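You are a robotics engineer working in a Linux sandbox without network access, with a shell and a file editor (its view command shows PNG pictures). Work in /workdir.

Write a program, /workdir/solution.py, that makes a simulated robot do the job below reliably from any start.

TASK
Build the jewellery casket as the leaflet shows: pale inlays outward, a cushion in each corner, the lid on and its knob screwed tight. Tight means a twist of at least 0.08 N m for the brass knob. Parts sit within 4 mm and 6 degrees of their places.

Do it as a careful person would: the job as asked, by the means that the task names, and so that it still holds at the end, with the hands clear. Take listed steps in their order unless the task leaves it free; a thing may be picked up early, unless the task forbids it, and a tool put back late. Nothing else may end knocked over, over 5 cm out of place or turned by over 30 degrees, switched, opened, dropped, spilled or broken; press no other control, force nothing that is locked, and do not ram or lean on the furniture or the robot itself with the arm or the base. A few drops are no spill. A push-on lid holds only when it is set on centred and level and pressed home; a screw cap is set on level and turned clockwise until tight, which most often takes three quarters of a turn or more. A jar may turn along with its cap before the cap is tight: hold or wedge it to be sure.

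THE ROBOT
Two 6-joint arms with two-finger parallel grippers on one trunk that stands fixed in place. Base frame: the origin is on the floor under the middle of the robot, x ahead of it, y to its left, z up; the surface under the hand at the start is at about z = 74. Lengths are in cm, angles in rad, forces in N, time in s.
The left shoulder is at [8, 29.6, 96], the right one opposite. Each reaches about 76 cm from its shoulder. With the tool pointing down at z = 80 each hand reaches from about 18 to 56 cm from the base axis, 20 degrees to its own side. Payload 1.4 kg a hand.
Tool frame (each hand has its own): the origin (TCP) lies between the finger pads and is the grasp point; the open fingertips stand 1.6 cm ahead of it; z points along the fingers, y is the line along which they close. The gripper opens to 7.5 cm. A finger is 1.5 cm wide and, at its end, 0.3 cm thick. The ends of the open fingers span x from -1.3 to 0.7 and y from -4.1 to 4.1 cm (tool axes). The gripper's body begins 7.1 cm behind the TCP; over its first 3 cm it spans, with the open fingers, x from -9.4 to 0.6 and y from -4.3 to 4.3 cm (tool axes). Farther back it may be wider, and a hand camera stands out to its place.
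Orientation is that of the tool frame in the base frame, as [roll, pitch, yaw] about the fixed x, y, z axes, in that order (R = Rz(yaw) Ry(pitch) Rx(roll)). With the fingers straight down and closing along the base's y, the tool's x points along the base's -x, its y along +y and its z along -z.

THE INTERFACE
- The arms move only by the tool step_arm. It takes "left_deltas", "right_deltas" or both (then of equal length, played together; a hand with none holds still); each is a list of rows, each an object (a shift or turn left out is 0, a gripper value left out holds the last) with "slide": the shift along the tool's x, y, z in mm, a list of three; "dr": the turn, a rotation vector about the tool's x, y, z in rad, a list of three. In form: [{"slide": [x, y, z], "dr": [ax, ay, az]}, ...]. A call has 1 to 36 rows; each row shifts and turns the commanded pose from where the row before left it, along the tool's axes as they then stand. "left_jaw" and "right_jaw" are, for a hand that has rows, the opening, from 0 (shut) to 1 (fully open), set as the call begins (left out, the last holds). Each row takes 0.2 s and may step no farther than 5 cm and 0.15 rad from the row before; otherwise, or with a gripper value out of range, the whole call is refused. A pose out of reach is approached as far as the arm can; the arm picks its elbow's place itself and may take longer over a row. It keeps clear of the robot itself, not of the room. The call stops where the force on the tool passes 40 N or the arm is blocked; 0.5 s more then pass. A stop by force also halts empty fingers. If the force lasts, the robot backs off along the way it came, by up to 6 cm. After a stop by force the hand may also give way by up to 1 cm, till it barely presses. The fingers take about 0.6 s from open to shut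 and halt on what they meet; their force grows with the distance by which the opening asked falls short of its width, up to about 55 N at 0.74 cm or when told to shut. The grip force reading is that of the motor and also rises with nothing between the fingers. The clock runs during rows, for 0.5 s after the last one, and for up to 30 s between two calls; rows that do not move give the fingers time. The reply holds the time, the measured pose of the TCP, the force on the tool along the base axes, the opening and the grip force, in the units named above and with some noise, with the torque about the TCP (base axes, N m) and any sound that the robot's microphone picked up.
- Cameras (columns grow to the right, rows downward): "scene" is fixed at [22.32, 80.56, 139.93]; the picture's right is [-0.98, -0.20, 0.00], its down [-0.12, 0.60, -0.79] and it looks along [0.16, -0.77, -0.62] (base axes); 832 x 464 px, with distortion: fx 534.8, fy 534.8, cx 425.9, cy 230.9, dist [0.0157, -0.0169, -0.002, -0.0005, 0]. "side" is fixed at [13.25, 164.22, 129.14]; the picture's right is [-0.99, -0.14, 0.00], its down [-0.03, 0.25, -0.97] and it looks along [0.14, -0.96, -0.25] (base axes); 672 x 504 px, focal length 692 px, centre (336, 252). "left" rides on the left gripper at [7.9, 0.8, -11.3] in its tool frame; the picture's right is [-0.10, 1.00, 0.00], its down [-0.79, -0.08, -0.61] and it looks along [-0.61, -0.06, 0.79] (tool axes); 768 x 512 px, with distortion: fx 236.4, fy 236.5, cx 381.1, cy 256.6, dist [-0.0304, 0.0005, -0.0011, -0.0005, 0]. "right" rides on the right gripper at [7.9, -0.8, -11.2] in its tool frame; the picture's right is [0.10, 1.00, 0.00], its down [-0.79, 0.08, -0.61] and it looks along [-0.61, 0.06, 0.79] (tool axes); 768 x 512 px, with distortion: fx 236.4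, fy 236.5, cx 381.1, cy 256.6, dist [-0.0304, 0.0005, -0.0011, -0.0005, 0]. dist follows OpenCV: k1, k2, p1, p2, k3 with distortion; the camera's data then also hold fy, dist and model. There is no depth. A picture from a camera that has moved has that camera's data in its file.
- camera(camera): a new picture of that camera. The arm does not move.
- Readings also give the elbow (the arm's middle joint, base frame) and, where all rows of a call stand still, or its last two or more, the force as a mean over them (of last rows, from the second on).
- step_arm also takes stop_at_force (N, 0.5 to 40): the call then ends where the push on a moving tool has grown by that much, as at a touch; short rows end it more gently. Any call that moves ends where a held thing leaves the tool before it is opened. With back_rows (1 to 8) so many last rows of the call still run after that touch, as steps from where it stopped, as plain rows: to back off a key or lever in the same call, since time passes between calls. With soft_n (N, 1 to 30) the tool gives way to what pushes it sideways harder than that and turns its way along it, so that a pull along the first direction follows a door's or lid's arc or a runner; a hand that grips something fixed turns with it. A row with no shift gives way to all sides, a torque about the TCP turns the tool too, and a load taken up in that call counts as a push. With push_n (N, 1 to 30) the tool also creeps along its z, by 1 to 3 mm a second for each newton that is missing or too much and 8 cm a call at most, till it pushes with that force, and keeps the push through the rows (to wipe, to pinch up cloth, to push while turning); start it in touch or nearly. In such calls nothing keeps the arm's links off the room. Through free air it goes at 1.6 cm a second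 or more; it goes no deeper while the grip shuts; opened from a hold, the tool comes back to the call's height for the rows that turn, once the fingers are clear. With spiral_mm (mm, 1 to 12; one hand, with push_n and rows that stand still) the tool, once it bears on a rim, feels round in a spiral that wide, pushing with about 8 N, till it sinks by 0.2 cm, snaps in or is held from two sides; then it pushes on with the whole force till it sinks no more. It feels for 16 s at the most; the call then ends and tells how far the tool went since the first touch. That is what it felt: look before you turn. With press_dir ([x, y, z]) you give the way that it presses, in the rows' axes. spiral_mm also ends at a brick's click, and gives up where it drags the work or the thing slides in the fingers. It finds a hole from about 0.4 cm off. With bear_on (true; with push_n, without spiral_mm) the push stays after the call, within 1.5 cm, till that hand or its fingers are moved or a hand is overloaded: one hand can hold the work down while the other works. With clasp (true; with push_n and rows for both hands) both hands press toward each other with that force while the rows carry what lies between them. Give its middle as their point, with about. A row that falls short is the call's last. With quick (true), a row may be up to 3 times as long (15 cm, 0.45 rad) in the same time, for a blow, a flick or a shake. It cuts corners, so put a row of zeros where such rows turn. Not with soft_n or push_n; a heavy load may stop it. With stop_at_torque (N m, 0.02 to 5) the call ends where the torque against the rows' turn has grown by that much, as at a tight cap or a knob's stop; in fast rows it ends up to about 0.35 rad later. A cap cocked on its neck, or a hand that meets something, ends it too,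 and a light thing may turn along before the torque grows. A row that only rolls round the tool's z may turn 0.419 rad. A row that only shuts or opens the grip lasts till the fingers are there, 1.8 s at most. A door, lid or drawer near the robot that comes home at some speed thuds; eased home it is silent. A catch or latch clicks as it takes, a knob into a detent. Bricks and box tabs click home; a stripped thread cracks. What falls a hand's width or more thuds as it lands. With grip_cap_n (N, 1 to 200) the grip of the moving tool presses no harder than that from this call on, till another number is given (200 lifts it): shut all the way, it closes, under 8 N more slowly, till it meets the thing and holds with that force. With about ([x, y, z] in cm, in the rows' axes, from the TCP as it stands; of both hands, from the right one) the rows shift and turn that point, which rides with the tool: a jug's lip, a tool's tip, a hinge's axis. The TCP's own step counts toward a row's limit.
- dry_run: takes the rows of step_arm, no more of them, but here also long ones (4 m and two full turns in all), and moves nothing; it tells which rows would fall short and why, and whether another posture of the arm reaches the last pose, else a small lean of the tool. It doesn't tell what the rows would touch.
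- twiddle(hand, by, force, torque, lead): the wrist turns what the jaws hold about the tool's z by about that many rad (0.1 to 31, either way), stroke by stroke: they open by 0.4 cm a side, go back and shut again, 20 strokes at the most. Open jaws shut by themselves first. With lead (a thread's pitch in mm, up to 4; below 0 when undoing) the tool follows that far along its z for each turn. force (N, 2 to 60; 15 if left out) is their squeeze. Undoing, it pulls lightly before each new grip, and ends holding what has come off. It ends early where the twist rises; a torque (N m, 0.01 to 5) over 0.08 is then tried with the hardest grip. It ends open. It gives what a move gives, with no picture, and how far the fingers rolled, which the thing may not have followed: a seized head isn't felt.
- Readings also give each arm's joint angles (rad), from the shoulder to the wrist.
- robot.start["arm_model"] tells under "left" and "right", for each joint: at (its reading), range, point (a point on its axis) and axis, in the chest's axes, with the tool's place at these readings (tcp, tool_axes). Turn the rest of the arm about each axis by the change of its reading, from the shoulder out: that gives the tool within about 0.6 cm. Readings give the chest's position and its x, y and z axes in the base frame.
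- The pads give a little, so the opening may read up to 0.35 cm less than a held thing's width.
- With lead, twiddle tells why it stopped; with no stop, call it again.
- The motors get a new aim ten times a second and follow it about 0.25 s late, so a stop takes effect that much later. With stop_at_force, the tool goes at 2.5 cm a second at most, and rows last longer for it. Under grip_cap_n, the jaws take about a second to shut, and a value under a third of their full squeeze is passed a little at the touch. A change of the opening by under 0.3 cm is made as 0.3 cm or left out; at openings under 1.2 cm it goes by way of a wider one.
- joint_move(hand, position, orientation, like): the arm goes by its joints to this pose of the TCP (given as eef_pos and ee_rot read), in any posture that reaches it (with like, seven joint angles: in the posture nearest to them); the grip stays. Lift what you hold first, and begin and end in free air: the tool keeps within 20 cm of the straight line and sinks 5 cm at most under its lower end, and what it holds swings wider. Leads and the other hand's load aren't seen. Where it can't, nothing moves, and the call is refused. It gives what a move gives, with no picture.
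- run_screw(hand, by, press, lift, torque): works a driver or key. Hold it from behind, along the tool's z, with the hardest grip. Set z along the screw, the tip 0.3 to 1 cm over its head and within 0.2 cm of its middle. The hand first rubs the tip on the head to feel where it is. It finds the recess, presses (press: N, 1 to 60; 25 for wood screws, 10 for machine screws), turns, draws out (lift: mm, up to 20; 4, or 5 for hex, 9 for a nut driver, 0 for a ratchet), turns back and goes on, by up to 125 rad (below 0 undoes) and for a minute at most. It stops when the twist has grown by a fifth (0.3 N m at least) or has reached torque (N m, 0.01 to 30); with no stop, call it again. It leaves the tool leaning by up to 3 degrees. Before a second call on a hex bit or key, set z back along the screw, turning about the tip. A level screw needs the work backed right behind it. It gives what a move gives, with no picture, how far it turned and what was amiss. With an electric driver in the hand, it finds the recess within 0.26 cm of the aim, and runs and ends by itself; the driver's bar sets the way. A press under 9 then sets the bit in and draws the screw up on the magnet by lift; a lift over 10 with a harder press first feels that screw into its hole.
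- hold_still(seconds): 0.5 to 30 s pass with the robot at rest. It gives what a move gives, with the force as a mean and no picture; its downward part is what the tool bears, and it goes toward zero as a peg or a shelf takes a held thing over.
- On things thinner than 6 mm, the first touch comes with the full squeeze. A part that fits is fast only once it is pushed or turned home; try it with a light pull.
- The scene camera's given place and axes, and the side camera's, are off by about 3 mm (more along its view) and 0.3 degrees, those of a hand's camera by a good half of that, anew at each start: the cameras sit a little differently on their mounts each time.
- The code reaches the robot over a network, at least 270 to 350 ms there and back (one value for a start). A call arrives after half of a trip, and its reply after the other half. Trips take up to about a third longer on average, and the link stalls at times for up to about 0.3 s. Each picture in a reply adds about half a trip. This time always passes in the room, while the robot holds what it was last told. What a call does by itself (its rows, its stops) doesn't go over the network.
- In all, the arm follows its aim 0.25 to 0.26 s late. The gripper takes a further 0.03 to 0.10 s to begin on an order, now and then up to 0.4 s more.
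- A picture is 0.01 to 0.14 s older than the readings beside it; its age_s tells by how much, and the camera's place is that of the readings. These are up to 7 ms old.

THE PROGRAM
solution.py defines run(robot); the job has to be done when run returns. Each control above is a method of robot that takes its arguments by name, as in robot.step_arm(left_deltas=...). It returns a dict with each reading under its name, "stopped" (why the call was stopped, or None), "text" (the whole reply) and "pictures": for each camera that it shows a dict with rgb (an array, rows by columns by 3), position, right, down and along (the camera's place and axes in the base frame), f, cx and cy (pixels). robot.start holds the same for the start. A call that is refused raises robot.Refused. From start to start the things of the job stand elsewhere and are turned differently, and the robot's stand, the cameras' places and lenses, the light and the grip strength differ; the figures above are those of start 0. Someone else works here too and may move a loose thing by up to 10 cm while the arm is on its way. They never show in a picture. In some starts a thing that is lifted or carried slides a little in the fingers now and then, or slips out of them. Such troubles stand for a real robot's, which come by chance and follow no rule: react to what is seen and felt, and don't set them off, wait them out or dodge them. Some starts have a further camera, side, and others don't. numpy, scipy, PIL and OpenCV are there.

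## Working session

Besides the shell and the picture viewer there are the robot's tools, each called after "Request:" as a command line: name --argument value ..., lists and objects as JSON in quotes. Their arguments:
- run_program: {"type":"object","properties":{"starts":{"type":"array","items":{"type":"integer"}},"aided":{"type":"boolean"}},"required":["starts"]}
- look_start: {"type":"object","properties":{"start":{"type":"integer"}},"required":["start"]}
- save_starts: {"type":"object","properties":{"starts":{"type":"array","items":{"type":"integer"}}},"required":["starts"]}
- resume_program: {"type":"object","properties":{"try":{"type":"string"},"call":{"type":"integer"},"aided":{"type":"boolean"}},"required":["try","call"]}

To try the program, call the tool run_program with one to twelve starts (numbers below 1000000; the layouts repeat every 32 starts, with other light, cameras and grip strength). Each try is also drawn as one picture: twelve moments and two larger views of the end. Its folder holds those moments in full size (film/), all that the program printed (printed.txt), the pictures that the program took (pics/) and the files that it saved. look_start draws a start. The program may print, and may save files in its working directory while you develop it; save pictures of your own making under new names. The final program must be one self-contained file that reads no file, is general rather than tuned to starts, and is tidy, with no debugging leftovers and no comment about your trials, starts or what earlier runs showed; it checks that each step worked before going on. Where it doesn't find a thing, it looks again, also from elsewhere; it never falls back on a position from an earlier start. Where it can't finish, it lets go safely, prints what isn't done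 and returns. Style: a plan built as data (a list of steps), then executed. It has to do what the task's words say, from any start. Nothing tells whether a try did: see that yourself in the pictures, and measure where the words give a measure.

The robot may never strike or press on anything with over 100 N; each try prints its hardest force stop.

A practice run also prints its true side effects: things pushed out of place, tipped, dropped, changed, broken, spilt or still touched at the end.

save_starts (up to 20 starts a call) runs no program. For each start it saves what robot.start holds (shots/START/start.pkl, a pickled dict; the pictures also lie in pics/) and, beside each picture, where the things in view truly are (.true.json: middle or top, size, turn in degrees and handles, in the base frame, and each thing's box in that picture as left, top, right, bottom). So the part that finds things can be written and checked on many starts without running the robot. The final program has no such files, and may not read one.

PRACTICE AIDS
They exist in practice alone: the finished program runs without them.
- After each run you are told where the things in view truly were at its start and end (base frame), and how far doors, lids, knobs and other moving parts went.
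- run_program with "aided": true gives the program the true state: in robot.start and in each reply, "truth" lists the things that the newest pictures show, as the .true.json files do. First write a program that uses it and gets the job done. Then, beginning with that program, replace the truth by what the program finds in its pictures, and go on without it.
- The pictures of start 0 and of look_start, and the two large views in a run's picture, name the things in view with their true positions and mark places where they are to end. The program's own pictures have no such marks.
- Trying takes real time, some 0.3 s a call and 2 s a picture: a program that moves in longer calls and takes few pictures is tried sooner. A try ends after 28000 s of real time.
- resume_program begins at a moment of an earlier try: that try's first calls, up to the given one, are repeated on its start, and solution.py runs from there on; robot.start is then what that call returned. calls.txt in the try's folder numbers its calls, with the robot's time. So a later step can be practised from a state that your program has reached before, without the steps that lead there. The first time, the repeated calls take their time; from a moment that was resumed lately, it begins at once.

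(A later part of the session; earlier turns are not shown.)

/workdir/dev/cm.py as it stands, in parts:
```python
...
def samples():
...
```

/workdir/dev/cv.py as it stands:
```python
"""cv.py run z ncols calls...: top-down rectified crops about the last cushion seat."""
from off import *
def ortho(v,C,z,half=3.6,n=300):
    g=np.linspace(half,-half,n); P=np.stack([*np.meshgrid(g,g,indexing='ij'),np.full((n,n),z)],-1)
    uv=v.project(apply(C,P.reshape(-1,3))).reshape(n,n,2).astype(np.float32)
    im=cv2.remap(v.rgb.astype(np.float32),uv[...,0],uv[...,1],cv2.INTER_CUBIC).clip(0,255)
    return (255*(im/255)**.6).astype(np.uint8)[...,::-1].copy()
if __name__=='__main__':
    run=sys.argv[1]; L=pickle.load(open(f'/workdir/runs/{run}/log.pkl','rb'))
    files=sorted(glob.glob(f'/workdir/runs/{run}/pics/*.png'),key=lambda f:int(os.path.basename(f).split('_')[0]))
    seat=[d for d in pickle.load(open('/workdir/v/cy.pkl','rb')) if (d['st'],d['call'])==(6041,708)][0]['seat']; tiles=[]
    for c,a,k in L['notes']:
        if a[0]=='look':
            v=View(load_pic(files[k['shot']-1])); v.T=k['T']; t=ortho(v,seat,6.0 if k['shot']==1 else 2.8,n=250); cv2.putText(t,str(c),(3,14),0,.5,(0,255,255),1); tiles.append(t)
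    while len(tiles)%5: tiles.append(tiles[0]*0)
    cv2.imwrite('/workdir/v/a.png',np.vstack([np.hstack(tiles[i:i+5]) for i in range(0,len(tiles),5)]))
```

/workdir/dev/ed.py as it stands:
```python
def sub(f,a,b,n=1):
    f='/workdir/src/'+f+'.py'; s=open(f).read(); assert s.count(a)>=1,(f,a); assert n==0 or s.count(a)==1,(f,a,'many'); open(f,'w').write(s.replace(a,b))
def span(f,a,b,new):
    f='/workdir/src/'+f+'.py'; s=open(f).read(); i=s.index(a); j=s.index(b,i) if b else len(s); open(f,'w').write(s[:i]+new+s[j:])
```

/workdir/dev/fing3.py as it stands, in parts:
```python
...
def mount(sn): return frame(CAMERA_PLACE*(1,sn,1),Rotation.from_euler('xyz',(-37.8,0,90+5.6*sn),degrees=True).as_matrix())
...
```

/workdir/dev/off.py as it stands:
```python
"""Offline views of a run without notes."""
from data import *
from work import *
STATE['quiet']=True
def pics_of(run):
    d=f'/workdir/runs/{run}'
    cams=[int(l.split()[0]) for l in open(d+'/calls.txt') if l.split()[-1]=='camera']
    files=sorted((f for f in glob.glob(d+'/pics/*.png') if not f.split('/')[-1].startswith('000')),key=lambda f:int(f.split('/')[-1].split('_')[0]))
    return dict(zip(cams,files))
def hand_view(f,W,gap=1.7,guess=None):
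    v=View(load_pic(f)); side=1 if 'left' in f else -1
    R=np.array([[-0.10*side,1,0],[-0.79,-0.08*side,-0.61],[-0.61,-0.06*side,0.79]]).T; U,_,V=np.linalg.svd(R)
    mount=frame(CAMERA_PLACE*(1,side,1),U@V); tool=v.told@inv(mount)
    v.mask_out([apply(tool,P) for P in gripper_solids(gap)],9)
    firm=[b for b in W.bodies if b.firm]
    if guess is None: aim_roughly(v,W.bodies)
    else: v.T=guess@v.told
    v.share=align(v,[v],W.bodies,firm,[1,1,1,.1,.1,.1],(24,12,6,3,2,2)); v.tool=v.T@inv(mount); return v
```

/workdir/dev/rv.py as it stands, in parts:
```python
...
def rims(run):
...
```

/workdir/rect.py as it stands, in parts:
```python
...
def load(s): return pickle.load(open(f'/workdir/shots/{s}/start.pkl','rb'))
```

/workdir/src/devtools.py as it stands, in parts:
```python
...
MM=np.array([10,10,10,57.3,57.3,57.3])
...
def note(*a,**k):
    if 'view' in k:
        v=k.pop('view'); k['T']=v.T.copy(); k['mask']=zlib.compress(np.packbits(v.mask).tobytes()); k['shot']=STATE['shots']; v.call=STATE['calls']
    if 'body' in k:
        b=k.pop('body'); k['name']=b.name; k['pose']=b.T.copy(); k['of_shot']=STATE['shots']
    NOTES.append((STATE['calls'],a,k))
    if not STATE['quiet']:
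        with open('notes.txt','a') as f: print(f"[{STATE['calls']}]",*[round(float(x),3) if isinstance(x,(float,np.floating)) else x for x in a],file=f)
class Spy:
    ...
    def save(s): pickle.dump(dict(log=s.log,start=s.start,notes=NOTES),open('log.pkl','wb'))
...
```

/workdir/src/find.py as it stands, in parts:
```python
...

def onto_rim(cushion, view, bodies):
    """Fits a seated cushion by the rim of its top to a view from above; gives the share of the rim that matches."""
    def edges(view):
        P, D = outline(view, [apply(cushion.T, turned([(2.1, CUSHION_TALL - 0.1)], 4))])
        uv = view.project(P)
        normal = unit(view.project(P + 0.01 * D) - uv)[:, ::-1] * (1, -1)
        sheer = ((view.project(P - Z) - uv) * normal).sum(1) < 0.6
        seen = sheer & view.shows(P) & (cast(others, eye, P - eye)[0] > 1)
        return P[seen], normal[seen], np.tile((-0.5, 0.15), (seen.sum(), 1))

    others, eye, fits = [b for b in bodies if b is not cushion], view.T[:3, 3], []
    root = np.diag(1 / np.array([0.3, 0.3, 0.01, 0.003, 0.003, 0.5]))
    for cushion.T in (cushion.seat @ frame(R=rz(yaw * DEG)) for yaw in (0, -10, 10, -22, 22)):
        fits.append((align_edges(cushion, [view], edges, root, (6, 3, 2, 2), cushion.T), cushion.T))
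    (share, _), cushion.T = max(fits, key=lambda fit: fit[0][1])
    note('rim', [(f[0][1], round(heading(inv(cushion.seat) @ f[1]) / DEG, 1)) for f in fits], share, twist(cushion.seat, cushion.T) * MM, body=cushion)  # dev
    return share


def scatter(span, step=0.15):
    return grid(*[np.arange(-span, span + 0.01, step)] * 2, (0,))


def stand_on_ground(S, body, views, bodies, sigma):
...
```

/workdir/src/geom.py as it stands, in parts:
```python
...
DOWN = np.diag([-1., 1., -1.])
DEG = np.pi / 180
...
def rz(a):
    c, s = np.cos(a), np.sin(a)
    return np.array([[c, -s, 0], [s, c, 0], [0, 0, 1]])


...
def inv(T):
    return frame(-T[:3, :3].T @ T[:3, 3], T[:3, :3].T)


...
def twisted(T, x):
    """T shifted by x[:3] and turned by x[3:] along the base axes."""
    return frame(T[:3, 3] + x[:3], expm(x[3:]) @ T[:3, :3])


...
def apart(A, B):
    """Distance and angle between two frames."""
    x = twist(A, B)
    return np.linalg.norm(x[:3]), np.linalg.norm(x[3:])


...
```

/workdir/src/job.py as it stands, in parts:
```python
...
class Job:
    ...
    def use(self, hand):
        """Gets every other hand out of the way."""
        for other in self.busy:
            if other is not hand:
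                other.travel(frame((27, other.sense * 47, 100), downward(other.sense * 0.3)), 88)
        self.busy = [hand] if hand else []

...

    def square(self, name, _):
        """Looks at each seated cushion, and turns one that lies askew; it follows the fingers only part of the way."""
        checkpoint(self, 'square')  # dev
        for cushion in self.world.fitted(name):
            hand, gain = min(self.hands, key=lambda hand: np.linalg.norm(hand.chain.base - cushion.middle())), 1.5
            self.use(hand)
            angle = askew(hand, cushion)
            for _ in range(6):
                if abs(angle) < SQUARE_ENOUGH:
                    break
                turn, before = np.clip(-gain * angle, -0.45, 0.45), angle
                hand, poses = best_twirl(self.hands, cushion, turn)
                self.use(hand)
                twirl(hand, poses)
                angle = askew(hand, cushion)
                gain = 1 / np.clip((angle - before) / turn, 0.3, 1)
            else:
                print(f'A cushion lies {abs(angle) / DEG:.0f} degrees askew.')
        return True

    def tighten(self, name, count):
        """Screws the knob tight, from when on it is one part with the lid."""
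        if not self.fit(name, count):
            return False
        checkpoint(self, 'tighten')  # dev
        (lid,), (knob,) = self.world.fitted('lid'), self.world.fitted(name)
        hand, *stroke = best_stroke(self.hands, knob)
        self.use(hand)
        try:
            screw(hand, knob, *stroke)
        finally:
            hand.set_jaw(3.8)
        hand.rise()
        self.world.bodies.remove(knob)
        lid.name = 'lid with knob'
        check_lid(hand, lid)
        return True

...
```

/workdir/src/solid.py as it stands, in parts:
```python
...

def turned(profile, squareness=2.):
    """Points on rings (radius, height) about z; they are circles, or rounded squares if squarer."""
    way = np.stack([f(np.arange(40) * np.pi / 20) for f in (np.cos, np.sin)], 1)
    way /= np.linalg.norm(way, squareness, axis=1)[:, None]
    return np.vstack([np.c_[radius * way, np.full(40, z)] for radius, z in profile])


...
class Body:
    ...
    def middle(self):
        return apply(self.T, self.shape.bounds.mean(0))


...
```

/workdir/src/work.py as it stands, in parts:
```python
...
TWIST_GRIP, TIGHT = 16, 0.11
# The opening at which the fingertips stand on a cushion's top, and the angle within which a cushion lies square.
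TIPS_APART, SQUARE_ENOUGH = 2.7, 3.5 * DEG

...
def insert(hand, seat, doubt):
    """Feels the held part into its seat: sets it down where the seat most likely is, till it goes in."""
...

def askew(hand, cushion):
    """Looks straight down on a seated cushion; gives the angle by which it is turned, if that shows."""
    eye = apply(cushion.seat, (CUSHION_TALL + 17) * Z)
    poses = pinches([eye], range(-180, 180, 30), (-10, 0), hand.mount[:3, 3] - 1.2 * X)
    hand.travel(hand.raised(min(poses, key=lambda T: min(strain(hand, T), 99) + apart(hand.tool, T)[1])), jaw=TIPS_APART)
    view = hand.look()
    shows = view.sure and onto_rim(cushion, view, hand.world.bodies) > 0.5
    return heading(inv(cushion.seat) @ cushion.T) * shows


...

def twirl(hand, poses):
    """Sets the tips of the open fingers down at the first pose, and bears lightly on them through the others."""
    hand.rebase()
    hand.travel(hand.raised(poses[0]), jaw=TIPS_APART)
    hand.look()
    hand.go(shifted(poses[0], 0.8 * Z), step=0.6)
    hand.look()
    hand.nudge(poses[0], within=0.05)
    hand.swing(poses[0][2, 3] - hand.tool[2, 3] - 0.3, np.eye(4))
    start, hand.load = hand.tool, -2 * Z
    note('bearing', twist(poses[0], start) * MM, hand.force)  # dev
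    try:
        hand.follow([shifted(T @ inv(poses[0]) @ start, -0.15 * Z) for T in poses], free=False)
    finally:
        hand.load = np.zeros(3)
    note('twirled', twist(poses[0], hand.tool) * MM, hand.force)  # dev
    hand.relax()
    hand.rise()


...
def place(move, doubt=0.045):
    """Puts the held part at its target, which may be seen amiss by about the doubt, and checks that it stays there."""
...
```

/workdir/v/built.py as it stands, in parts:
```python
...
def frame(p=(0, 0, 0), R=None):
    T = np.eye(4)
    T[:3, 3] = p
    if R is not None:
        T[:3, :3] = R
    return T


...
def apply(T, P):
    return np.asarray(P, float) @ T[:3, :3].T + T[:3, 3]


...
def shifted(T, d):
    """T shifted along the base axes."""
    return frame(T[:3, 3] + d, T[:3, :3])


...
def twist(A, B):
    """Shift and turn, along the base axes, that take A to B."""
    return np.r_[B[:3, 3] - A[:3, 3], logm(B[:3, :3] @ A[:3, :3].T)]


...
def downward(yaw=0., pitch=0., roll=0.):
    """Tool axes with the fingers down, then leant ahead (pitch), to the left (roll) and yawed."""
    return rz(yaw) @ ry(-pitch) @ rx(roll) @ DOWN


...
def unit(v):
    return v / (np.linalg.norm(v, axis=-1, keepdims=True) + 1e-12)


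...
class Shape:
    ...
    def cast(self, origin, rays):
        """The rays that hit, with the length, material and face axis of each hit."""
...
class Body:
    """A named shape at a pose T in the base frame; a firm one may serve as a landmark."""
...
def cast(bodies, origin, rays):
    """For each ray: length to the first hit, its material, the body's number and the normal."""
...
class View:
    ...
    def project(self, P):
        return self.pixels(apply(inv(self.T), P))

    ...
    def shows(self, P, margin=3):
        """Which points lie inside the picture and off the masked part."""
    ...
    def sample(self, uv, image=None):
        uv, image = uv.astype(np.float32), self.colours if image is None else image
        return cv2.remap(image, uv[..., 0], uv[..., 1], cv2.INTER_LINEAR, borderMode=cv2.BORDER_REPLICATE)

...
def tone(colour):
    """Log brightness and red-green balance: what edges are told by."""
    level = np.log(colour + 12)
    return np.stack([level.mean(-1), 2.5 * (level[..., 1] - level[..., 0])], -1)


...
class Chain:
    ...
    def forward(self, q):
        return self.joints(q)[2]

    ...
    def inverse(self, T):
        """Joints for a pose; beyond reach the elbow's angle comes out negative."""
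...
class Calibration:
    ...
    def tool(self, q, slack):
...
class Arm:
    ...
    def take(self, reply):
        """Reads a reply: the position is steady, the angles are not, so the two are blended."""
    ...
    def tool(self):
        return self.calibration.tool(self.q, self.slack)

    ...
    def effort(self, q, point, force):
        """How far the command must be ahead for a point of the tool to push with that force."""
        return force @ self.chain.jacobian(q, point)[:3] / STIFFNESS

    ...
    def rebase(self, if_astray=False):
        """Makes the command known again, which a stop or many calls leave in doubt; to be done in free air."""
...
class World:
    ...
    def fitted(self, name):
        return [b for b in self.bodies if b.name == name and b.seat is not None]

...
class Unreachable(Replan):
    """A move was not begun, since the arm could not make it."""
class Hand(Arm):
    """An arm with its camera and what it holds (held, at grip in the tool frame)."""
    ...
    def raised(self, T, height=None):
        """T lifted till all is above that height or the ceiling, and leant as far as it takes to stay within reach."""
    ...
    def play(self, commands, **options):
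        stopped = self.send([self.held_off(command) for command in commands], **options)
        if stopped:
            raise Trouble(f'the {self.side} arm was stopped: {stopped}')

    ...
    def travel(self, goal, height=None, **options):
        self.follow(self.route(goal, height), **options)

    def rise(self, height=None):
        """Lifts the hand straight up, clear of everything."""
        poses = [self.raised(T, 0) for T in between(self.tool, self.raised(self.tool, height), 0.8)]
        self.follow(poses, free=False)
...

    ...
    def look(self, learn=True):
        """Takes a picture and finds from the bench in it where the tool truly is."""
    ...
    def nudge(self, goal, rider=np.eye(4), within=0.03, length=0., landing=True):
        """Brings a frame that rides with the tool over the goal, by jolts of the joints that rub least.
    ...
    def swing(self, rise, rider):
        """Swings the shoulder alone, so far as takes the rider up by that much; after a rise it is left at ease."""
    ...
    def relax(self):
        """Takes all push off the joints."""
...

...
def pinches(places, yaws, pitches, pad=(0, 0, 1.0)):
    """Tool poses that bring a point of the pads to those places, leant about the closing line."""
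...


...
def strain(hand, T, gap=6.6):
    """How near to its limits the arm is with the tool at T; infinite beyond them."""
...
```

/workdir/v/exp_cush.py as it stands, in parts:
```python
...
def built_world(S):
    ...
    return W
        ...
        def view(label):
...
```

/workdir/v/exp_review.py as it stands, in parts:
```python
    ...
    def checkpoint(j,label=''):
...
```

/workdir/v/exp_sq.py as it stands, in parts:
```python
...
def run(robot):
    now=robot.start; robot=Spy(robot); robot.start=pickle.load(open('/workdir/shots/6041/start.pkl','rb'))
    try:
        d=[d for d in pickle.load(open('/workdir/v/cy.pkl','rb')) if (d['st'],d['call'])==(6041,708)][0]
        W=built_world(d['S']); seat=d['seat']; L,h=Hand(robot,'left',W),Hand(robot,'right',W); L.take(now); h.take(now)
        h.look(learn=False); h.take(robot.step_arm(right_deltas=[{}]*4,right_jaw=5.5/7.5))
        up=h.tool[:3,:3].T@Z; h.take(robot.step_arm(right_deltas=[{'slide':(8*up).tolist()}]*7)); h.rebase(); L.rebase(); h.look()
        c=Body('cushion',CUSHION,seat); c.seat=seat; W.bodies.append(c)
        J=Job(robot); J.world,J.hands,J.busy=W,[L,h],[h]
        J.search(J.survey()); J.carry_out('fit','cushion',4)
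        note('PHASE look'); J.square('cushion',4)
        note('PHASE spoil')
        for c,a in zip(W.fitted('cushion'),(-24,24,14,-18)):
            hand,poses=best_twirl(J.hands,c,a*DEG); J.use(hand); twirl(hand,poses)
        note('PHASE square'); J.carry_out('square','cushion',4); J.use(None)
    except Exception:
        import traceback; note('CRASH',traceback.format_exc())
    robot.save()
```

View /workdir/v/a.png

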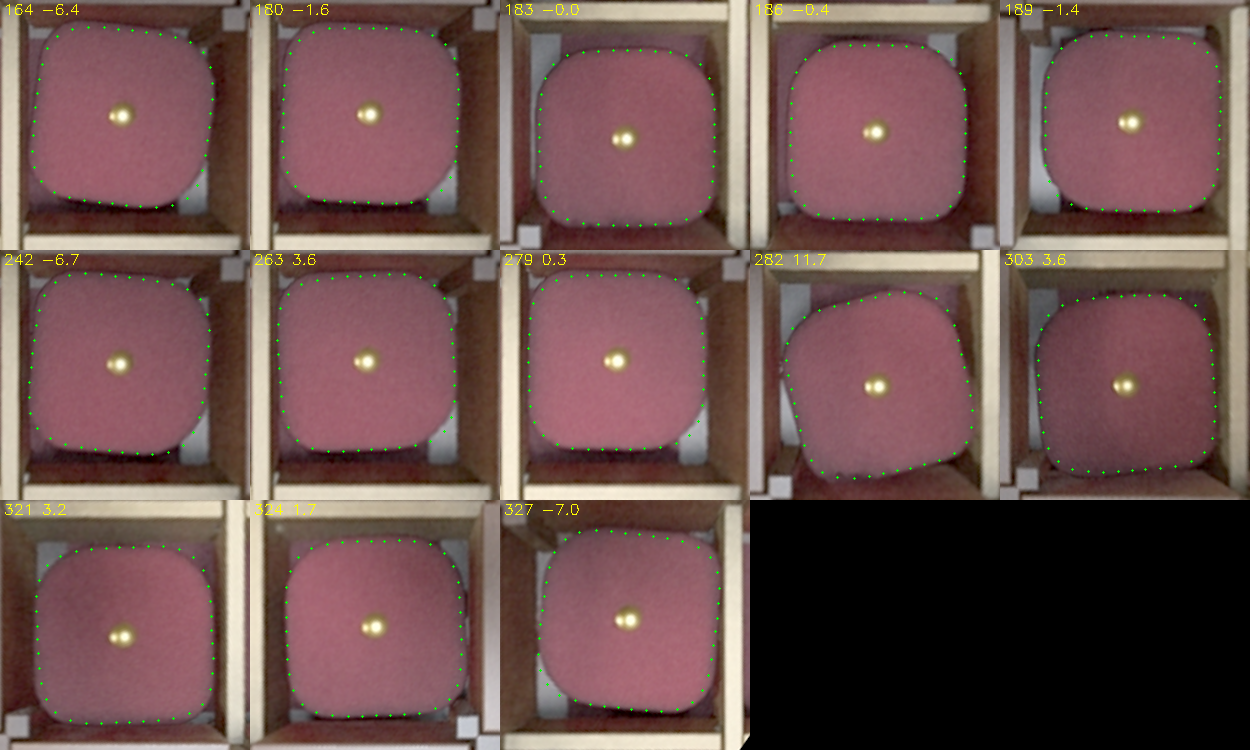

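```bash
cd /workdir/dev && cat > t2.py <<'E'
from rv import *
from cm import samples
from scipy.optimize import least_squares
def fit(view,seat,bodies,R,zz,p,d,wr,wm,lim=.7):
    r,g,b=np.moveaxis(view.colours,-1,0); m=wm*np.log((r-2*g+b).clip(0)+30)+wr*np.log(r+12)
    a=np.arange(96)*np.pi/48; w=np.c_[np.cos(a),np.sin(a)]; Q=np.c_[R*w/np.linalg.norm(w,p,axis=1)[:,None],np.zeros(96)]
    N=np.cross(unit(np.roll(Q,-1,0)-np.roll(Q,1,0)),Z); Q=Q+zz*Z; eye=view.T[:3,3]; T=seat
    for step,turn,n in ((0.07,3,10),(0.03,1,4),(0.012,0.3,4)):
        best=[]
        for yaw in np.arange(-n,n+1)*turn*DEG:
            A=T@frame(R=rz(yaw)); P,M=apply(A,Q),N@A[:3,:3].T
            ok=view.shows(P)&(cast(bodies,eye,P-eye)[0]>1)&((M*(eye-P)).sum(1)<lim)
            sh=scatter(6*step,step); P,M=P[ok]+sh[:,None],M[ok]
            s=(view.sample(view.project(P-d*M),m)-view.sample(view.project(P+d*M),m)).clip(-.1,CAP[0]).sum(1)/(ok.sum()+5); best.append((s.max(),shifted(A,sh[s.argmax()])))
        s,T=max(best,key=lambda f:f[0])
    return T,s
CAP=[9]
def crossing(view,seat,bodies,thr,zz=2.7,p=4):
    T=seat; eye=view.T[:3,3]; a=np.arange(96)*np.pi/48; w=np.c_[np.cos(a),np.sin(a)]; Q=np.c_[w/np.linalg.norm(w,p,axis=1)[:,None],np.zeros(96)]; rr=np.arange(1.4,2.9,.02)
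    for it in range(3):
        P=apply(T,Q[:,None]*rr[:,None]+zz*Z); t=tone(view.sample(view.project(P),cv2.GaussianBlur(view.colours,(0,0),.6)))
        dist=np.linalg.norm(t[:,12:]-t[:,:-12],axis=2); k=(dist>thr).argmax(1); E=P[np.arange(96),k+12]
        ok=(dist.max(1)>thr)&view.shows(E)&(cast(bodies,eye,E-eye)[0]>1)&((unit(E-apply(T,zz*Z))*(eye-E)).sum(1)<.7); xy=apply(inv(seat),E[ok])[:,:2]
        def res(x): return np.r_[np.linalg.norm((xy-x[:2])@rz(x[2])[:2,:2],p,axis=1)-x[3],(x[3]-2.1)*.5]
        s=min((least_squares(res,[0,0,y,2.1],loss='cauchy',f_scale=.04) for y in(-.25,0,.25)),key=lambda s:s.cost); T=seat@frame((*s.x[:2],0),rz(s.x[2]))
    return T,(np.abs(s.fun)<.05).mean()
R1=[(str(c),v,W,seat,{279:-1,321:3,324:0,327:-5}.get(c,np.nan)) for c,v,W,seat,T in rims('046_start6041')]
SM=[(n,v,W,s,{'044 9':0,'044 29':0,'044 45':8}.get(n,t)) for n,v,W,s,t in samples()]; A=R1+SM[:4]; B=[s for s in SM[4:] if np.isfinite(s[4])]
def trial(f,*par):
    def go(S):
        o=[f(v,seat,W.bodies,*par) for n,v,W,seat,t in S]; Y=np.array([(twist(s[3],T)[5]/DEG+45)%90-45 for s,(T,_) in zip(S,o)]); return Y,Y-[s[4] for s in S],np.array([x[1] for x in o])
    Y,e,q=go(A); _,e2,q2=go(B); print(par,' '.join('%.1f'%y for y in Y),'| rms %.1f q %.2f %.2f | obl %.1f %.1f'%(np.sqrt(np.nanmean(e**2)),q.min(),q.mean(),np.sqrt((e2**2).mean()),np.abs(e2).max()),flush=True)
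if __name__=='__main__':
    print([s[0][-3:] for s in A])
    for par in ((2.1,2.7,4,.09,1,0),(2.1,2.7,4,.09,0,1),(2.1,2.7,4,.09,1,1),(2.05,2.7,4,.09,1,.5)): trial(fit,*par)
    CAP[0]=.35
    for par in ((2.05,2.7,4,.09,1,.5),(2.1,2.7,4,.09,1,1)): trial(fit,*par)
    for thr in (.15,.22,.3): trial(crossing,thr)
E
time python t2.py
```

```text
['164', '180', '183', '186', '189', '242', '263', '279', '282', '303', '321', '324', '327', '4 9', ' 29', ' 45', ' 65']
(2.1, 2.7, 4, 0.09, 1, 0) -6.6 -1.9 0.7 -1.9 -2.6 -0.4 2.3 1.2 13.3 4.3 0.0 2.0 -5.3 -2.3 -2.3 6.0 11.2 | rms 2.1 q 0.32 0.56 | obl 2.4 7.5
(2.1, 2.7, 4, 0.09, 0, 1) -6.7 -2.0 2.1 -1.7 0.6 -4.2 1.7 -1.2 13.4 7.4 3.0 0.0 -4.7 -1.3 -1.1 6.3 10.0 | rms 1.4 q 0.27 0.39 | obl 2.7 7.5
(2.1, 2.7, 4, 0.09, 1, 1) -6.2 -2.0 -1.0 -1.4 -2.3 -2.6 3.3 0.2 14.0 4.3 2.0 2.0 -6.3 -2.3 -2.3 6.0 10.0 | rms 2.0 q 0.61 0.94 | obl 2.1 5.4
(2.05, 2.7, 4, 0.09, 1, 0.5) -4.0 0.0 1.0 -1.0 -0.7 -2.7 4.0 -0.4 9.6 4.0 1.3 1.3 -5.7 -2.0 -1.4 3.3 8.9 | rms 2.5 q 0.46 0.70 | obl 2.4 7.2
(2.05, 2.7, 4, 0.09, 1, 0.5) -9.3 -4.2 0.4 -2.6 -1.0 -5.4 2.0 -0.9 12.6 4.6 1.0 2.7 -2.7 -3.3 -6.6 7.4 9.0 | rms 3.3 q 0.31 0.32 | obl 2.3 4.6
(2.1, 2.7, 4, 0.09, 1, 1) -13.9 -7.6 -4.0 -6.2 -1.6 -6.4 -1.6 -4.0 8.0 3.7 0.0 1.7 -2.3 3.2 4.4 13.0 6.8 | rms 3.9 q 0.32 0.33 | obl 3.7 6.8
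(0.15,) -5.3 -2.7 1.6 -1.3 -1.3 -3.2 1.7 -1.9 12.4 1.8 0.6 1.9 -4.9 -1.6 -0.9 6.2 10.9 | rms 1.6 q 0.46 0.63 | obl 6.4 21.7
(0.22,) -6.6 -2.7 0.2 -1.1 -2.1 -3.3 2.2 -1.5 12.8 3.3 1.6 1.8 -4.9 -1.1 -0.5 6.4 11.9 | rms 1.2 q 0.55 0.68 | obl 5.2 23.6
(0.3,) -5.9 -2.4 0.5 -1.4 -0.9 -2.8 2.7 -0.8 13.5 4.2 2.1 2.0 -4.9 -1.5 -0.7 6.4 12.3 | rms 1.2 q 0.60 0.71 | obl 2.9 10.6
real	0m39.180s
user	0m38.925s
sys	0m0.224s
```

```bash
cd /workdir && head -8 src/find.py && cd dev && cat > e_tmp.py <<'E'
from ed import *
span('find','def onto_rim(','def scatter(','''def onto_rim(cushion, view, bodies):
    """Fits a seated cushion to where its even top ends in a view from above; gives the share of the rim that matches."""
    def misses(x):
        return np.r_[np.linalg.norm((found - x[:2]) @ rz(x[2])[:2, :2], 4, axis=1) - x[3], (x[3] - 2.1) / 2]

    cushion.T, eye, smooth = cushion.seat, view.T[:3, 3], cv2.GaussianBlur(view.colours, (0, 0), 0.6)
    spokes = np.stack([turned([(radius, CUSHION_TALL - 0.1)], 4, 96) for radius in np.arange(1.4, 2.9, 0.02)], 1)
    for _ in range(3):
        P = apply(cushion.T, spokes)
        tones = tone(view.sample(view.project(P), smooth))
        changed = np.linalg.norm(tones[:, 12:] - tones[:, :-12], axis=2) > 0.3
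        ends, outward = P[np.arange(len(P)), changed.argmax(1) + 12], unit(P[:, 1] - P[:, 0])
        seen = (changed.any(1) & view.shows(ends) & ((outward * (eye - ends)).sum(1) < 0.7)
                & (cast([b for b in bodies if b is not cushion], eye, ends - eye)[0] > 1))
        found = apply(inv(cushion.seat), ends[seen])[:, :2]
        fit = min((least_squares(misses, (0, 0, yaw, 2.1), loss='cauchy', f_scale=0.04) for yaw in (-0.25, 0, 0.25)),
                  key=lambda fit: fit.cost)
        cushion.T = cushion.seat @ frame((*fit.x[:2], 0), rz(fit.x[2]))
    note('rim', len(found), (np.abs(fit.fun) < 0.05).mean(), fit.x[3], twist(cushion.seat, cushion.T) * MM, body=cushion)  # dev
    return (np.abs(fit.fun) < 0.05).sum() / max(len(found), 45)


''')
span('solid','def turned(','    way /=','''def turned(profile, squareness=2., count=40):
    """Points on rings (radius, height) about z; they are circles, or rounded squares if squarer."""
    way = np.stack([f(np.arange(count) * 2 * np.pi / count) for f in (np.cos, np.sin)], 1)
''')
sub('solid','np.full(40, z)','np.full(count, z)')
span('work','def askew(','def twirl(','''def lies_amiss(hand, cushion):
    """Looks straight down on a seated cushion; tells whether it lies turned or off the middle of its corner."""
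    eye = apply(cushion.seat, (CUSHION_TALL + 17) * Z)
    poses = pinches([eye], range(-180, 180, 30), (-10, 0), hand.mount[:3, 3] - 1.2 * X)
    hand.travel(hand.raised(min(poses, key=lambda T: min(strain(hand, T), 99) + apart(hand.tool, T)[1])), jaw=TIPS_APART)
    view = hand.look()
    if not view.sure or onto_rim(cushion, view, hand.world.bodies) < 0.45:
        cushion.T = cushion.seat
    return (np.array(apart(cushion.T, cushion.seat)) > CUSHION_LEEWAY).any()


def best_twirl(hands, cushion):
    """The hand and the poses by which open fingertips best drag a cushion, which follows about half way, into place."""
    world, options, way = hands[0].world, [], 1.8 * twist(cushion.T, cushion.seat)
    top = apply(cushion.T, CUSHION_TALL * Z) - 0.3 * outward(world, cushion.seat)
    cloud, shift, turn = world.cloud(top, [cushion], 20), 0.7 * way[:3], way[5].clip(-0.45, 0.45)
    for T in pinches([np.zeros(3)], range(-180, 180, 15), range(0, 31, 5), (0.1, 0, 1.6)):
        poses = [frame(top + (share - 0.5) * shift, rz(share * turn)) @ T for share in np.linspace(0, 1, 7)]
        room = min(world.room(pose, TIPS_APART, TIPS_APART, cloud)[0] for pose in poses[::6])
        options += [(max(strain(hand, shifted(pose, z * Z)) for pose in poses[::6] for z in (0, 2))
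                     + 60 * (1 + T[2, 2]) + (0.35 / room) ** 2, hand, poses) for hand in hands if room > 0.08]
    cost, hand, poses = min(options, key=lambda option: option[0], default=(np.inf, None, None))
    if np.isinf(cost):
        raise Unreachable('no hand can turn the cushion')
    note('twirl', cost, hand.side, turn / DEG, shift * 10, Rotation.from_matrix(poses[0][:3, :3] @ DOWN).as_euler('xyz') / DEG)  # dev
    return hand, poses


''')
sub('work','''# The opening at which the fingertips stand on a cushion's top, and the angle within which a cushion lies square.
TIPS_APART, SQUARE_ENOUGH = 2.7, 3.5 * DEG''','''# The opening at which the fingertips stand on a cushion's top, and how far a cushion may seem shifted and turned.
TIPS_APART, CUSHION_LEEWAY = 2.7, (0.34, 3.5 * DEG)''')
span('job','    def square(self','    def tighten(','''    def square(self, name, _):
        """Looks at each seated cushion, and drags one that lies amiss into place."""
        checkpoint(self, 'square')  # dev
        for cushion in self.world.fitted(name):
            hand = min(self.hands, key=lambda hand: np.linalg.norm(hand.chain.base - cushion.middle()))
            self.use(hand)
            for tries_left in range(6, -1, -1):
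                if not lies_amiss(hand, cushion):
                    break
                if not tries_left:
                    print('A cushion does not lie quite square in its corner.')
                    break
                hand, poses = best_twirl(self.hands, cushion)
                self.use(hand)
                twirl(hand, poses)
        return True

''')
E
python e_tmp.py; grep -n "least_squares\|^from\|^import" ../src/find.py ../src/geom.py ../src/solid.py
```

```text
from itertools import islice, product
from see import *

# ---------------------------------------------------------------- finding things

STREWN = {'cushion': 4, 'knob': 1, 'post': 4}


../src/find.py:1:from itertools import islice, product
../src/find.py:2:from see import *
../src/find.py:281:        fit = min((least_squares(misses, (0, 0, yaw, 2.1), loss='cauchy', f_scale=0.04) for yaw in (-0.25, 0, 0.25)),
../src/geom.py:1:import numpy as np
../src/geom.py:2:from scipy.spatial.transform import Rotation
../src/geom.py:3:from devtools import *  # dev
../src/solid.py:1:from geom import *
```

```bash
cd /workdir/dev && python - <<'E'
from ed import *
sub('find','from see import *','from scipy.optimize import least_squares\nfrom see import *')
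E
cat > t3.py <<'E'
from rv import *
import time
for c,v,W,seat,T in rims('046_start6041'):
    b=Body('cushion',CUSHION,seat); b.seat=seat; t=time.time(); print(c,round(onto_rim(b,v,W.bodies+[b]),2),(twist(seat,b.T)*MM)[[0,1,5]].round(1),round(time.time()-t,1),end=' | ')
v.rgb=v.rgb*0+50; del v.colours; print(onto_rim(b,v,W.bodies+[b]))
E
python t3.py; cd .. && python - <<'E'
s=open('v/exp_sq.py').read()
a=s.index("        for c,a in zip(W.fitted"); b=s.index("        note('PHASE square')")
s=s[:a]+"""        for c,(x,y,a) in zip(W.fitted('cushion'),((.3,-.3,-9),(-.4,.3,13),(.4,-.3,0),(-.3,.3,-14))):
            seat=c.seat; c.T=seat; c.seat=twisted(seat,np.r_[x,y,0,0,0,a*DEG]); hand,poses=best_twirl(J.hands,c); c.seat=seat; J.use(hand); twirl(hand,poses)
"""+s[b:]
open('v/exp_sq.py','w').write(s)
E
cp v/exp_sq.py solution.py; python -c "import solution"; grep -n "def twisted" -A8 src/geom.py
```

```text
164 0.67 [ 2.4  0.5 -5.9] 0.1 | 180 0.74 [ 2.8  1.1 -2.4] 0.0 | 183 0.6 [-3.3 -0.5  0.5] 0.1 | 186 0.75 [-1.8 -0.6 -1.4] 0.0 | 189 0.68 [ 0.8 -2.2 -0.9] 0.0 | 242 0.65 [ 3.1  1.2 -2.8] 0.0 | 263 0.67 [3.4 1.7 2.7] 0.0 | 279 0.65 [ 3.7  1.9 -0.8] 0.0 | 282 0.73 [-2.5 -1.2 13.5] 0.0 | 303 0.64 [-2.3 -0.5  4.2] 0.0 | 321 0.67 [-2.4  0.5  2.1] 0.0 | 324 0.78 [-0.4  0.2  2. ] 0.0 | 327 0.6 [ 1.6 -1.1 -4.9] 0.0 | 0.022222222222222223
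61:def twisted(T, x):
62-    """T shifted by x[:3] and turned by x[3:] along the base axes."""
63-    return frame(T[:3, 3] + x[:3], expm(x[3:]) @ T[:3, :3])
64-
65-
66-def twist(A, B):
67-    """Shift and turn, along the base axes, that take A to B."""
68-    return np.r_[B[:3, 3] - A[:3, 3], logm(B[:3, :3] @ A[:3, :3].T)]
69-
```

Request:
resume_program --try "041_start6041" --call 722

```text
start 6041: the program ran to its end; ended at 1529 s after 177 calls; force stops 0; side effects: none; picture: runs/047_start6041/film.png
truly, at the start (base frame, cm): corner post middle [44.7, 37.2, 78.2], turned -179.0 degrees; corner post middle [50.8, -14.7, 78.2], turned 39.0 degrees; corner post middle [68.6, -7.5, 78.2], turned 75.0 degrees; corner post middle [38.7, 14.6, 77.1], turned 19.0 degrees; long side panel middle [68.4, 29.5, 77.6], turned -90.0 degrees; long side panel middle [64.1, 29.5, 77.6], turned -90.0 degrees; short end panel middle [59.8, 29.5, 77.6], turned -90.0 degrees; short end panel middle [55.5, 29.5, 77.6], turned -90.0 degrees; long divider middle [51.2, 29.5, 76.8], turned -90.0 degrees; cross divider middle [46.9, 29.5, 76.8], turned -90.0 degrees; cross divider middle [42.6, 29.5, 76.8], turned -90.0 degrees; red velvet cushion middle [37.3, -8.5, 75.9], turned 102.0 degrees; red velvet cushion middle [52.1, -24.5, 76.5], turned -94.0 degrees; red velvet cushion middle [38.1, 2.9, 76.1], turned 108.0 degrees; red velvet cushion middle [50.9, -31.1, 76.5], turned -43.0 degrees; casket lid middle [63.7, -20.0, 77.5], turned -90.0 degrees
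truly, at the end (base frame, cm): corner post middle [39.7, 18.5, 78.6], turned 90.0 degrees; corner post middle [51.0, 2.5, 78.6], turned -90.0 degrees; corner post middle [39.8, 2.5, 78.6], turned 180.0 degrees; corner post middle [51.0, 18.5, 78.6], turned 0.0 degrees; long side panel middle [51.0, 10.6, 79.2], turned 90.0 degrees; long side panel middle [39.7, 10.6, 79.2], turned -90.0 degrees; short end panel middle [45.3, 2.5, 79.2], turned 0.0 degrees; short end panel middle [45.3, 18.6, 79.2], turned -180.0 degrees; long divider middle [45.3, 10.6, 78.4], turned -90.0 degrees; cross divider middle [45.3, 8.0, 78.4], turned 0.0 degrees; cross divider middle [45.3, 13.1, 78.4], turned 0.0 degrees; red velvet cushion middle [42.3, 15.6, 78.1], turned 2.0 degrees; red velvet cushion middle [42.4, 5.4, 78.1], turned 3.0 degrees; red velvet cushion middle [48.1, 15.5, 78.1], turned 91.0 degrees; red velvet cushion middle [48.3, 5.4, 78.1], turned -94.0 degrees; casket lid middle [49.2, -14.5, 77.5], turned -90.0 degrees
```

```bash
cd /workdir; d=$(ls -d runs/047_*); grep "PHASE\|rim\|twirl\|TROUBLE\|CRASH\|dropping" $d/notes.txt | cut -c1-130
```

```text
[66] dropping [ 0.1   0.93 32.83  0.74 -0.17  0.12] [0.7  0.71 0.  ]
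[104] dropping [-1.86 -1.24 32.2  -0.74  1.18 -0.07] [-0.7  -0.71  0.  ]
[147] dropping [-2.14  1.63 30.26  1.02  1.23  0.  ] [-0.71  0.7   0.  ]
[157] PHASE look
[160] rim 96 0.629 2.077 [ 2.97  0.71  0.    0.    0.   -6.57]
[160] twirl 20.582 left 11.829 [-3.75 -0.89  0.  ] [  0. -15. -15.]
[171] twirled [-2.83  0.31  1.8   0.4   0.18 11.73] [11.8 -5.   1. ]
[177] rim 95 0.781 2.078 [ 3.46  1.74  0.    0.    0.   -3.97]
[177] CRASH Traceback (most recent call last):
    note('PHASE look'); J.square('cushion',4)
    hand, poses = best_twirl(self.hands, cushion)
  File "/workdir/src/work.py", line 370, in best_twirl
```

```bash
cd /workdir
cat > v/exp_tw.py <<'E'
import sys,pickle; sys.path.insert(0,'/workdir/src'); sys.path.insert(0,'/workdir/v')
from job import *
from exp_cush import built_world
def stance_on(hands,cushion,turn,gap):
    world,options=hands[0].world,[]
    top=apply(cushion.seat,CUSHION_TALL*Z)-0.25*outward(world,cushion.seat); cloud=world.cloud(top,[cushion],20)
    for T in pinches([np.zeros(3)],range(-180,180,10),range(0,31,5),(0.1,0,1.6)):
        poses=[frame(top,rz(a))@T for a in (0,turn)]; room=min(world.room(p,gap,gap,cloud)[0] for p in poses)
        options+=[(max(strain(h,shifted(p,z*Z)) for p in poses for z in(0,2))+150*(1+T[2,2])+(0.25/room)**2,room,h,poses[0]) for h in hands if room>0.05]
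    c,room,h,T=min(options,key=lambda o:o[0]); note('stance',c,room,h.side,Rotation.from_matrix(T[:3,:3]@DOWN).as_euler('xyz')/DEG); return h,T
def tw(hand,T,turn,pull,depth,gap):
    hand.rebase(); hand.travel(shifted(T,0.8*Z),jaw=gap); hand.look(); hand.nudge(T,within=0.07)
    hand.swing(T[2,3]-hand.tool[2,3]-depth,np.eye(4)); f=hand.force; a=hand.tool
    q,c0=hand.q,hand.command.copy(); B=hand.chain.forward(q); tip=apply(B,(0.1,0,1.6)); cmds=[]
    side=hand.effort(q,(0,0,1.6),pull)
    for s in np.r_[0,0,np.linspace(0,1,8)]:
        d=hand.chain.inverse(frame(tip,rz(s*turn))@frame(-tip)@B)-q; cmds.append(c0+d+side+np.r_[0,0,0,0,0,0.014*np.sign(d[5])])
    hand.play(cmds); note('tw',f,hand.force,twist(T,a)*MM,twist(a,hand.tool)*MM); hand.relax(); hand.rise()
def run(robot):
    now=robot.start; robot=Spy(robot); robot.start=pickle.load(open('/workdir/shots/6041/start.pkl','rb'))
    try:
        d=[d for d in pickle.load(open('/workdir/v/cy.pkl','rb')) if (d['st'],d['call'])==(6041,708)][0]
        W=built_world(d['S']); seat=d['seat']; L,h=Hand(robot,'left',W),Hand(robot,'right',W); L.take(now); h.take(now)
        h.look(learn=False); h.take(robot.step_arm(right_deltas=[{}]*4,right_jaw=5.5/7.5))
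        up=h.tool[:3,:3].T@Z; h.take(robot.step_arm(right_deltas=[{'slide':(8*up).tolist()}]*7)); h.rebase(); L.rebase(); h.look()
        c=Body('cushion',CUSHION,seat); c.seat=seat; W.bodies.append(c)
        J=Job(robot); J.world,J.hands,J.busy=W,[L,h],[h]; J.use(L)
        for p in ((40,20,92),(45,8,90),(35,12,88)): L.travel(L.raised(frame(p,downward(-0.5)))); L.look()
        lies_amiss(L,c)
        for depth,k in [(.5,0)]*3+[(1.5,0)]*3+[(1.5,4)]*4+[(2.8,0)]*2+[(2.8,6)]*3+[(.6,3)]*3:
            off=twist(seat,c.T); turn=-np.sign(off[5])*14*DEG; pull=-k*off[:3]
            hand,T=stance_on([L],c,turn,2.7); tw(hand,T,turn,pull,depth,2.7); lies_amiss(L,c); new=twist(seat,c.T)
            note('RESULT depth',depth,'k',k,'from',(off*MM)[[0,1,5]],'to',(new*MM)[[0,1,5]],'coupling',(new[5]-off[5])/turn)
    except Exception:
        import traceback; note('CRASH',traceback.format_exc())
    robot.save()
E
cp v/exp_tw.py solution.py; python -c "import solution"
```

```text
(no output)
```

Request:
resume_program --try "041_start6041" --call 722

```text
start 6041: the program ran to its end; ended at 1666 s after 272 calls; force stops 0; side effects: none; picture: runs/048_start6041/film.png
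truly, at the start (base frame, cm): corner post middle [44.7, 37.2, 78.2], turned -179.0 degrees; corner post middle [50.8, -14.7, 78.2], turned 39.0 degrees; corner post middle [68.6, -7.5, 78.2], turned 75.0 degrees; corner post middle [38.7, 14.6, 77.1], turned 19.0 degrees; long side panel middle [68.4, 29.5, 77.6], turned -90.0 degrees; long side panel middle [64.1, 29.5, 77.6], turned -90.0 degrees; short end panel middle [59.8, 29.5, 77.6], turned -90.0 degrees; short end panel middle [55.5, 29.5, 77.6], turned -90.0 degrees; long divider middle [51.2, 29.5, 76.8], turned -90.0 degrees; cross divider middle [46.9, 29.5, 76.8], turned -90.0 degrees; cross divider middle [42.6, 29.5, 76.8], turned -90.0 degrees; red velvet cushion middle [37.3, -8.5, 75.9], turned 102.0 degrees; red velvet cushion middle [52.1, -24.5, 76.5], turned -94.0 degrees; red velvet cushion middle [38.1, 2.9, 76.1], turned 108.0 degrees; red velvet cushion middle [50.9, -31.1, 76.5], turned -43.0 degrees; casket lid middle [63.7, -20.0, 77.5], turned -90.0 degrees
truly, at the end (base frame, cm): corner post middle [39.7, 18.5, 78.6], turned 90.0 degrees; corner post middle [51.0, 2.5, 78.6], turned -92.0 degrees; corner post middle [39.8, 2.5, 78.6], turned -180.0 degrees; corner post middle [50.9, 18.5, 78.6], turned 0.0 degrees; long side panel middle [51.0, 10.6, 79.2], turned 90.0 degrees; long side panel middle [39.7, 10.6, 79.2], turned -90.0 degrees; short end panel middle [45.3, 2.5, 79.2], turned 0.0 degrees; short end panel middle [45.3, 18.6, 79.2], turned -180.0 degrees; long divider middle [45.3, 10.6, 78.4], turned -90.0 degrees; cross divider middle [45.3, 8.0, 78.4], turned 0.0 degrees; cross divider middle [45.3, 13.2, 78.4], turned 0.0 degrees; red velvet cushion middle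 [31.3, -8.6, 76.5], turned 90.0 degrees; red velvet cushion middle [37.6, -19.1, 76.5], turned -94.0 degrees; red velvet cushion middle [30.3, -17.5, 76.5], turned 135.0 degrees; red velvet cushion middle [48.5, 5.5, 78.1], turned -85.0 degrees; casket lid middle [49.2, -14.5, 77.5], turned -90.0 degrees
```

```bash
cd /workdir; d=$(ls -d runs/048_*); grep "RESULT\|CRASH\|Error" $d/notes.txt | cut -c1-130; grep "stance" $d/notes.txt | head -3;  grep "\] tw" $d/notes.txt | cut -c1-150
```

```text
[33] RESULT depth 0.5 k 0 from [ 3.73  0.92 -7.15] to [ 3.22  0.61 -7.19] coupling -0.003
[46] RESULT depth 0.5 k 0 from [ 3.22  0.61 -7.19] to [ 3.35  0.7  -5.25] coupling 0.139
[59] RESULT depth 0.5 k 0 from [ 3.35  0.7  -5.25] to [ 3.39  0.76 -5.3 ] coupling -0.004
[72] RESULT depth 1.5 k 0 from [ 3.39  0.76 -5.3 ] to [3.58 0.94 1.84] coupling 0.51
[87] RESULT depth 1.5 k 0 from [3.58 0.94 1.84] to [3.64 1.16 2.63] coupling -0.057
[100] RESULT depth 1.5 k 0 from [3.64 1.16 2.63] to [3.99 1.13 2.46] coupling 0.012
[115] RESULT depth 1.5 k 4 from [3.99 1.13 2.46] to [3.75 1.28 2.49] coupling -0.002
[130] RESULT depth 1.5 k 4 from [3.75 1.28 2.49] to [3.91 1.27 2.24] coupling 0.018
[144] RESULT depth 1.5 k 4 from [3.91 1.27 2.24] to [3.88 1.4  1.65] coupling 0.042
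[157] RESULT depth 1.5 k 4 from [3.88 1.4  1.65] to [ 3.55  1.27 -0.43] coupling 0.148
[171] RESULT depth 2.8 k 0 from [ 3.55  1.27 -0.43] to [3.7  1.17 6.7 ] coupling 0.509
[184] RESULT depth 2.8 k 0 from [3.7  1.17 6.7 ] to [3.59 1.46 5.24] coupling 0.105
[198] RESULT depth 2.8 k 6 from [3.59 1.46 5.24] to [3.56 1.41 4.34] coupling 0.064
[212] RESULT depth 2.8 k 6 from [3.56 1.41 4.34] to [3.61 1.21 5.57] coupling -0.088
[225] RESULT depth 2.8 k 6 from [3.61 1.21 5.57] to [3.57 1.33 3.6 ] coupling 0.141
[243] RESULT depth 0.6 k 3 from [3.57 1.33 3.6 ] to [3.63 1.54 3.97] coupling -0.027
[258] RESULT depth 0.6 k 3 from [3.63 1.54 3.97] to [3.6  1.48 4.28] coupling -0.022
[272] RESULT depth 0.6 k 3 from [3.6  1.48 4.28] to [3.54 1.54 4.28] coupling 0.0
[20] stance 7.852 0.108 left [   0.  -10. -100.]
[33] stance 7.858 0.108 left [   0.  -10. -100.]
[46] stance 7.859 0.108 left [   0.  -10. -100.]
[27] tw [-6.6  4.   3.2] [ 5.3 -3.1  5.7] [-1.1   0.58  0.84 -0.9   0.7   0.43] [ 0.39 -3.72 -0.04 -0.59 -0.01 13.39]
[40] tw [-6.3  3.   4.3] [ 8.9 -5.2  7.3] [-1.68  0.43  0.68 -0.73  0.77  0.43] [ 0.67 -3.46  0.46 -0.64 -0.17 13.05]
[53] tw [-4.5  3.   3.1] [ 2.3 -0.9  3.7] [-0.23 -0.01  0.66 -0.7   0.32  0.4 ] [ 0.36 -3.49 -0.05 -0.64 -0.03 13.33]
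[66] tw [-10.    5.    5.6] [-2.1  1.6  5.8] [ 0.26  0.15 -0.02 -0.84  0.47  0.43] [ 0.11 -1.96  0.31 -0.32  0.05 12.95]
[81] tw [-10.6   5.7   4.8] [-7.3  3.1  6. ] [-0.33 -0.27 -0.45 -0.23  0.45  0.09] [ -0.03   3.24   0.05   0.76   0.79 -12.65]
[94] tw [-7.4  3.7  7. ] [-11.7   6.    6.4] [ 0.18 -0.64 -0.38 -0.11  0.67  0.15] [ -0.03   4.06  -0.47   1.07   0.48 -12.77]
[109] tw [-11.1   6.3   5.7] [-9.4  6.   5.5] [ 0.31 -0.48 -0.32 -0.34  0.82  0.19] [ -1.65   3.08  -0.13   0.81   0.76 -12.93]
[124] tw [-5.1  2.2  6.9] [-9.4  5.6  6.2] [-0.44  0.15 -0.19 -0.23  0.8   0.1 ] [ -1.53   3.15  -0.3    0.77   0.82 -13.11]
[138] tw [-11.    5.6   4.5] [-8.   4.6  6.1] [ 0.08 -0.1  -0.52 -0.2   0.74  0.11] [ -1.67   2.78   0.16   0.67   0.78 -12.82]
[151] tw [-5.6  3.8  6.1] [-6.1  3.8  6. ] [-0.42  0.27 -0.32  0.12  0.5   0.03] [ -1.55   2.75  -0.1    0.75   0.83 -12.69]
[165] tw [-10.3   6.    9.1] [-1.7  1.4 10.1] [-0.26 -0.39 -0.6  -0.4   0.47  0.1 ] [ 0.22 -2.2   0.12 -0.16  0.02 12.82]
[178] tw [-8.4  4.2  9.7] [-10.7   5.   10.4] [ 0.13  0.05 -1.26  0.24  0.89  0.17] [ -0.02   3.64   0.24   1.03   0.28 -12.63]
[192] tw [-9.9  5.7  9.8] [-9.4  5.1  9.8] [-0.84  0.08 -0.97 -0.21  1.28  0.15] [ -1.78   2.47  -0.01   0.7    0.6  -12.69]
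[206] tw [-9.5  4.5  9.6] [-5.7  4.9 10.7] [-0.48 -0.06 -0.96 -0.23  1.12  0.21] [ -1.84   2.63  -0.1    0.75   0.54 -12.55]
[219] tw [-8.2  3.7 10.7] [-4.   2.8 11.5] [-0.21  0.28 -1.04 -0.16  0.83  0.  ] [ -1.86   2.44  -0.08   0.87   1.31 -12.87]
[237] tw [-5.   3.1  4.3] [-5.2  4.2  5.1] [-0.61  0.71  0.21 -0.34  1.   -0.01] [ -0.89   3.6   -0.01   0.83   0.32 -12.92]
[252] tw [-3.3  1.5  3.2] [-10.9   5.7   4. ] [-0.28  0.24  0.26 -0.35  0.97  0.16] [ -1.37   2.81  -0.19   0.6    0.5  -13.16]
[266] tw [-5.5  2.8  3.9] [-8.9  5.2  4.2] [-0.22 -0.12  0.17 -0.43  0.69  0.07] [ -1.37   2.77   0.06   0.43   0.7  -12.89]
```

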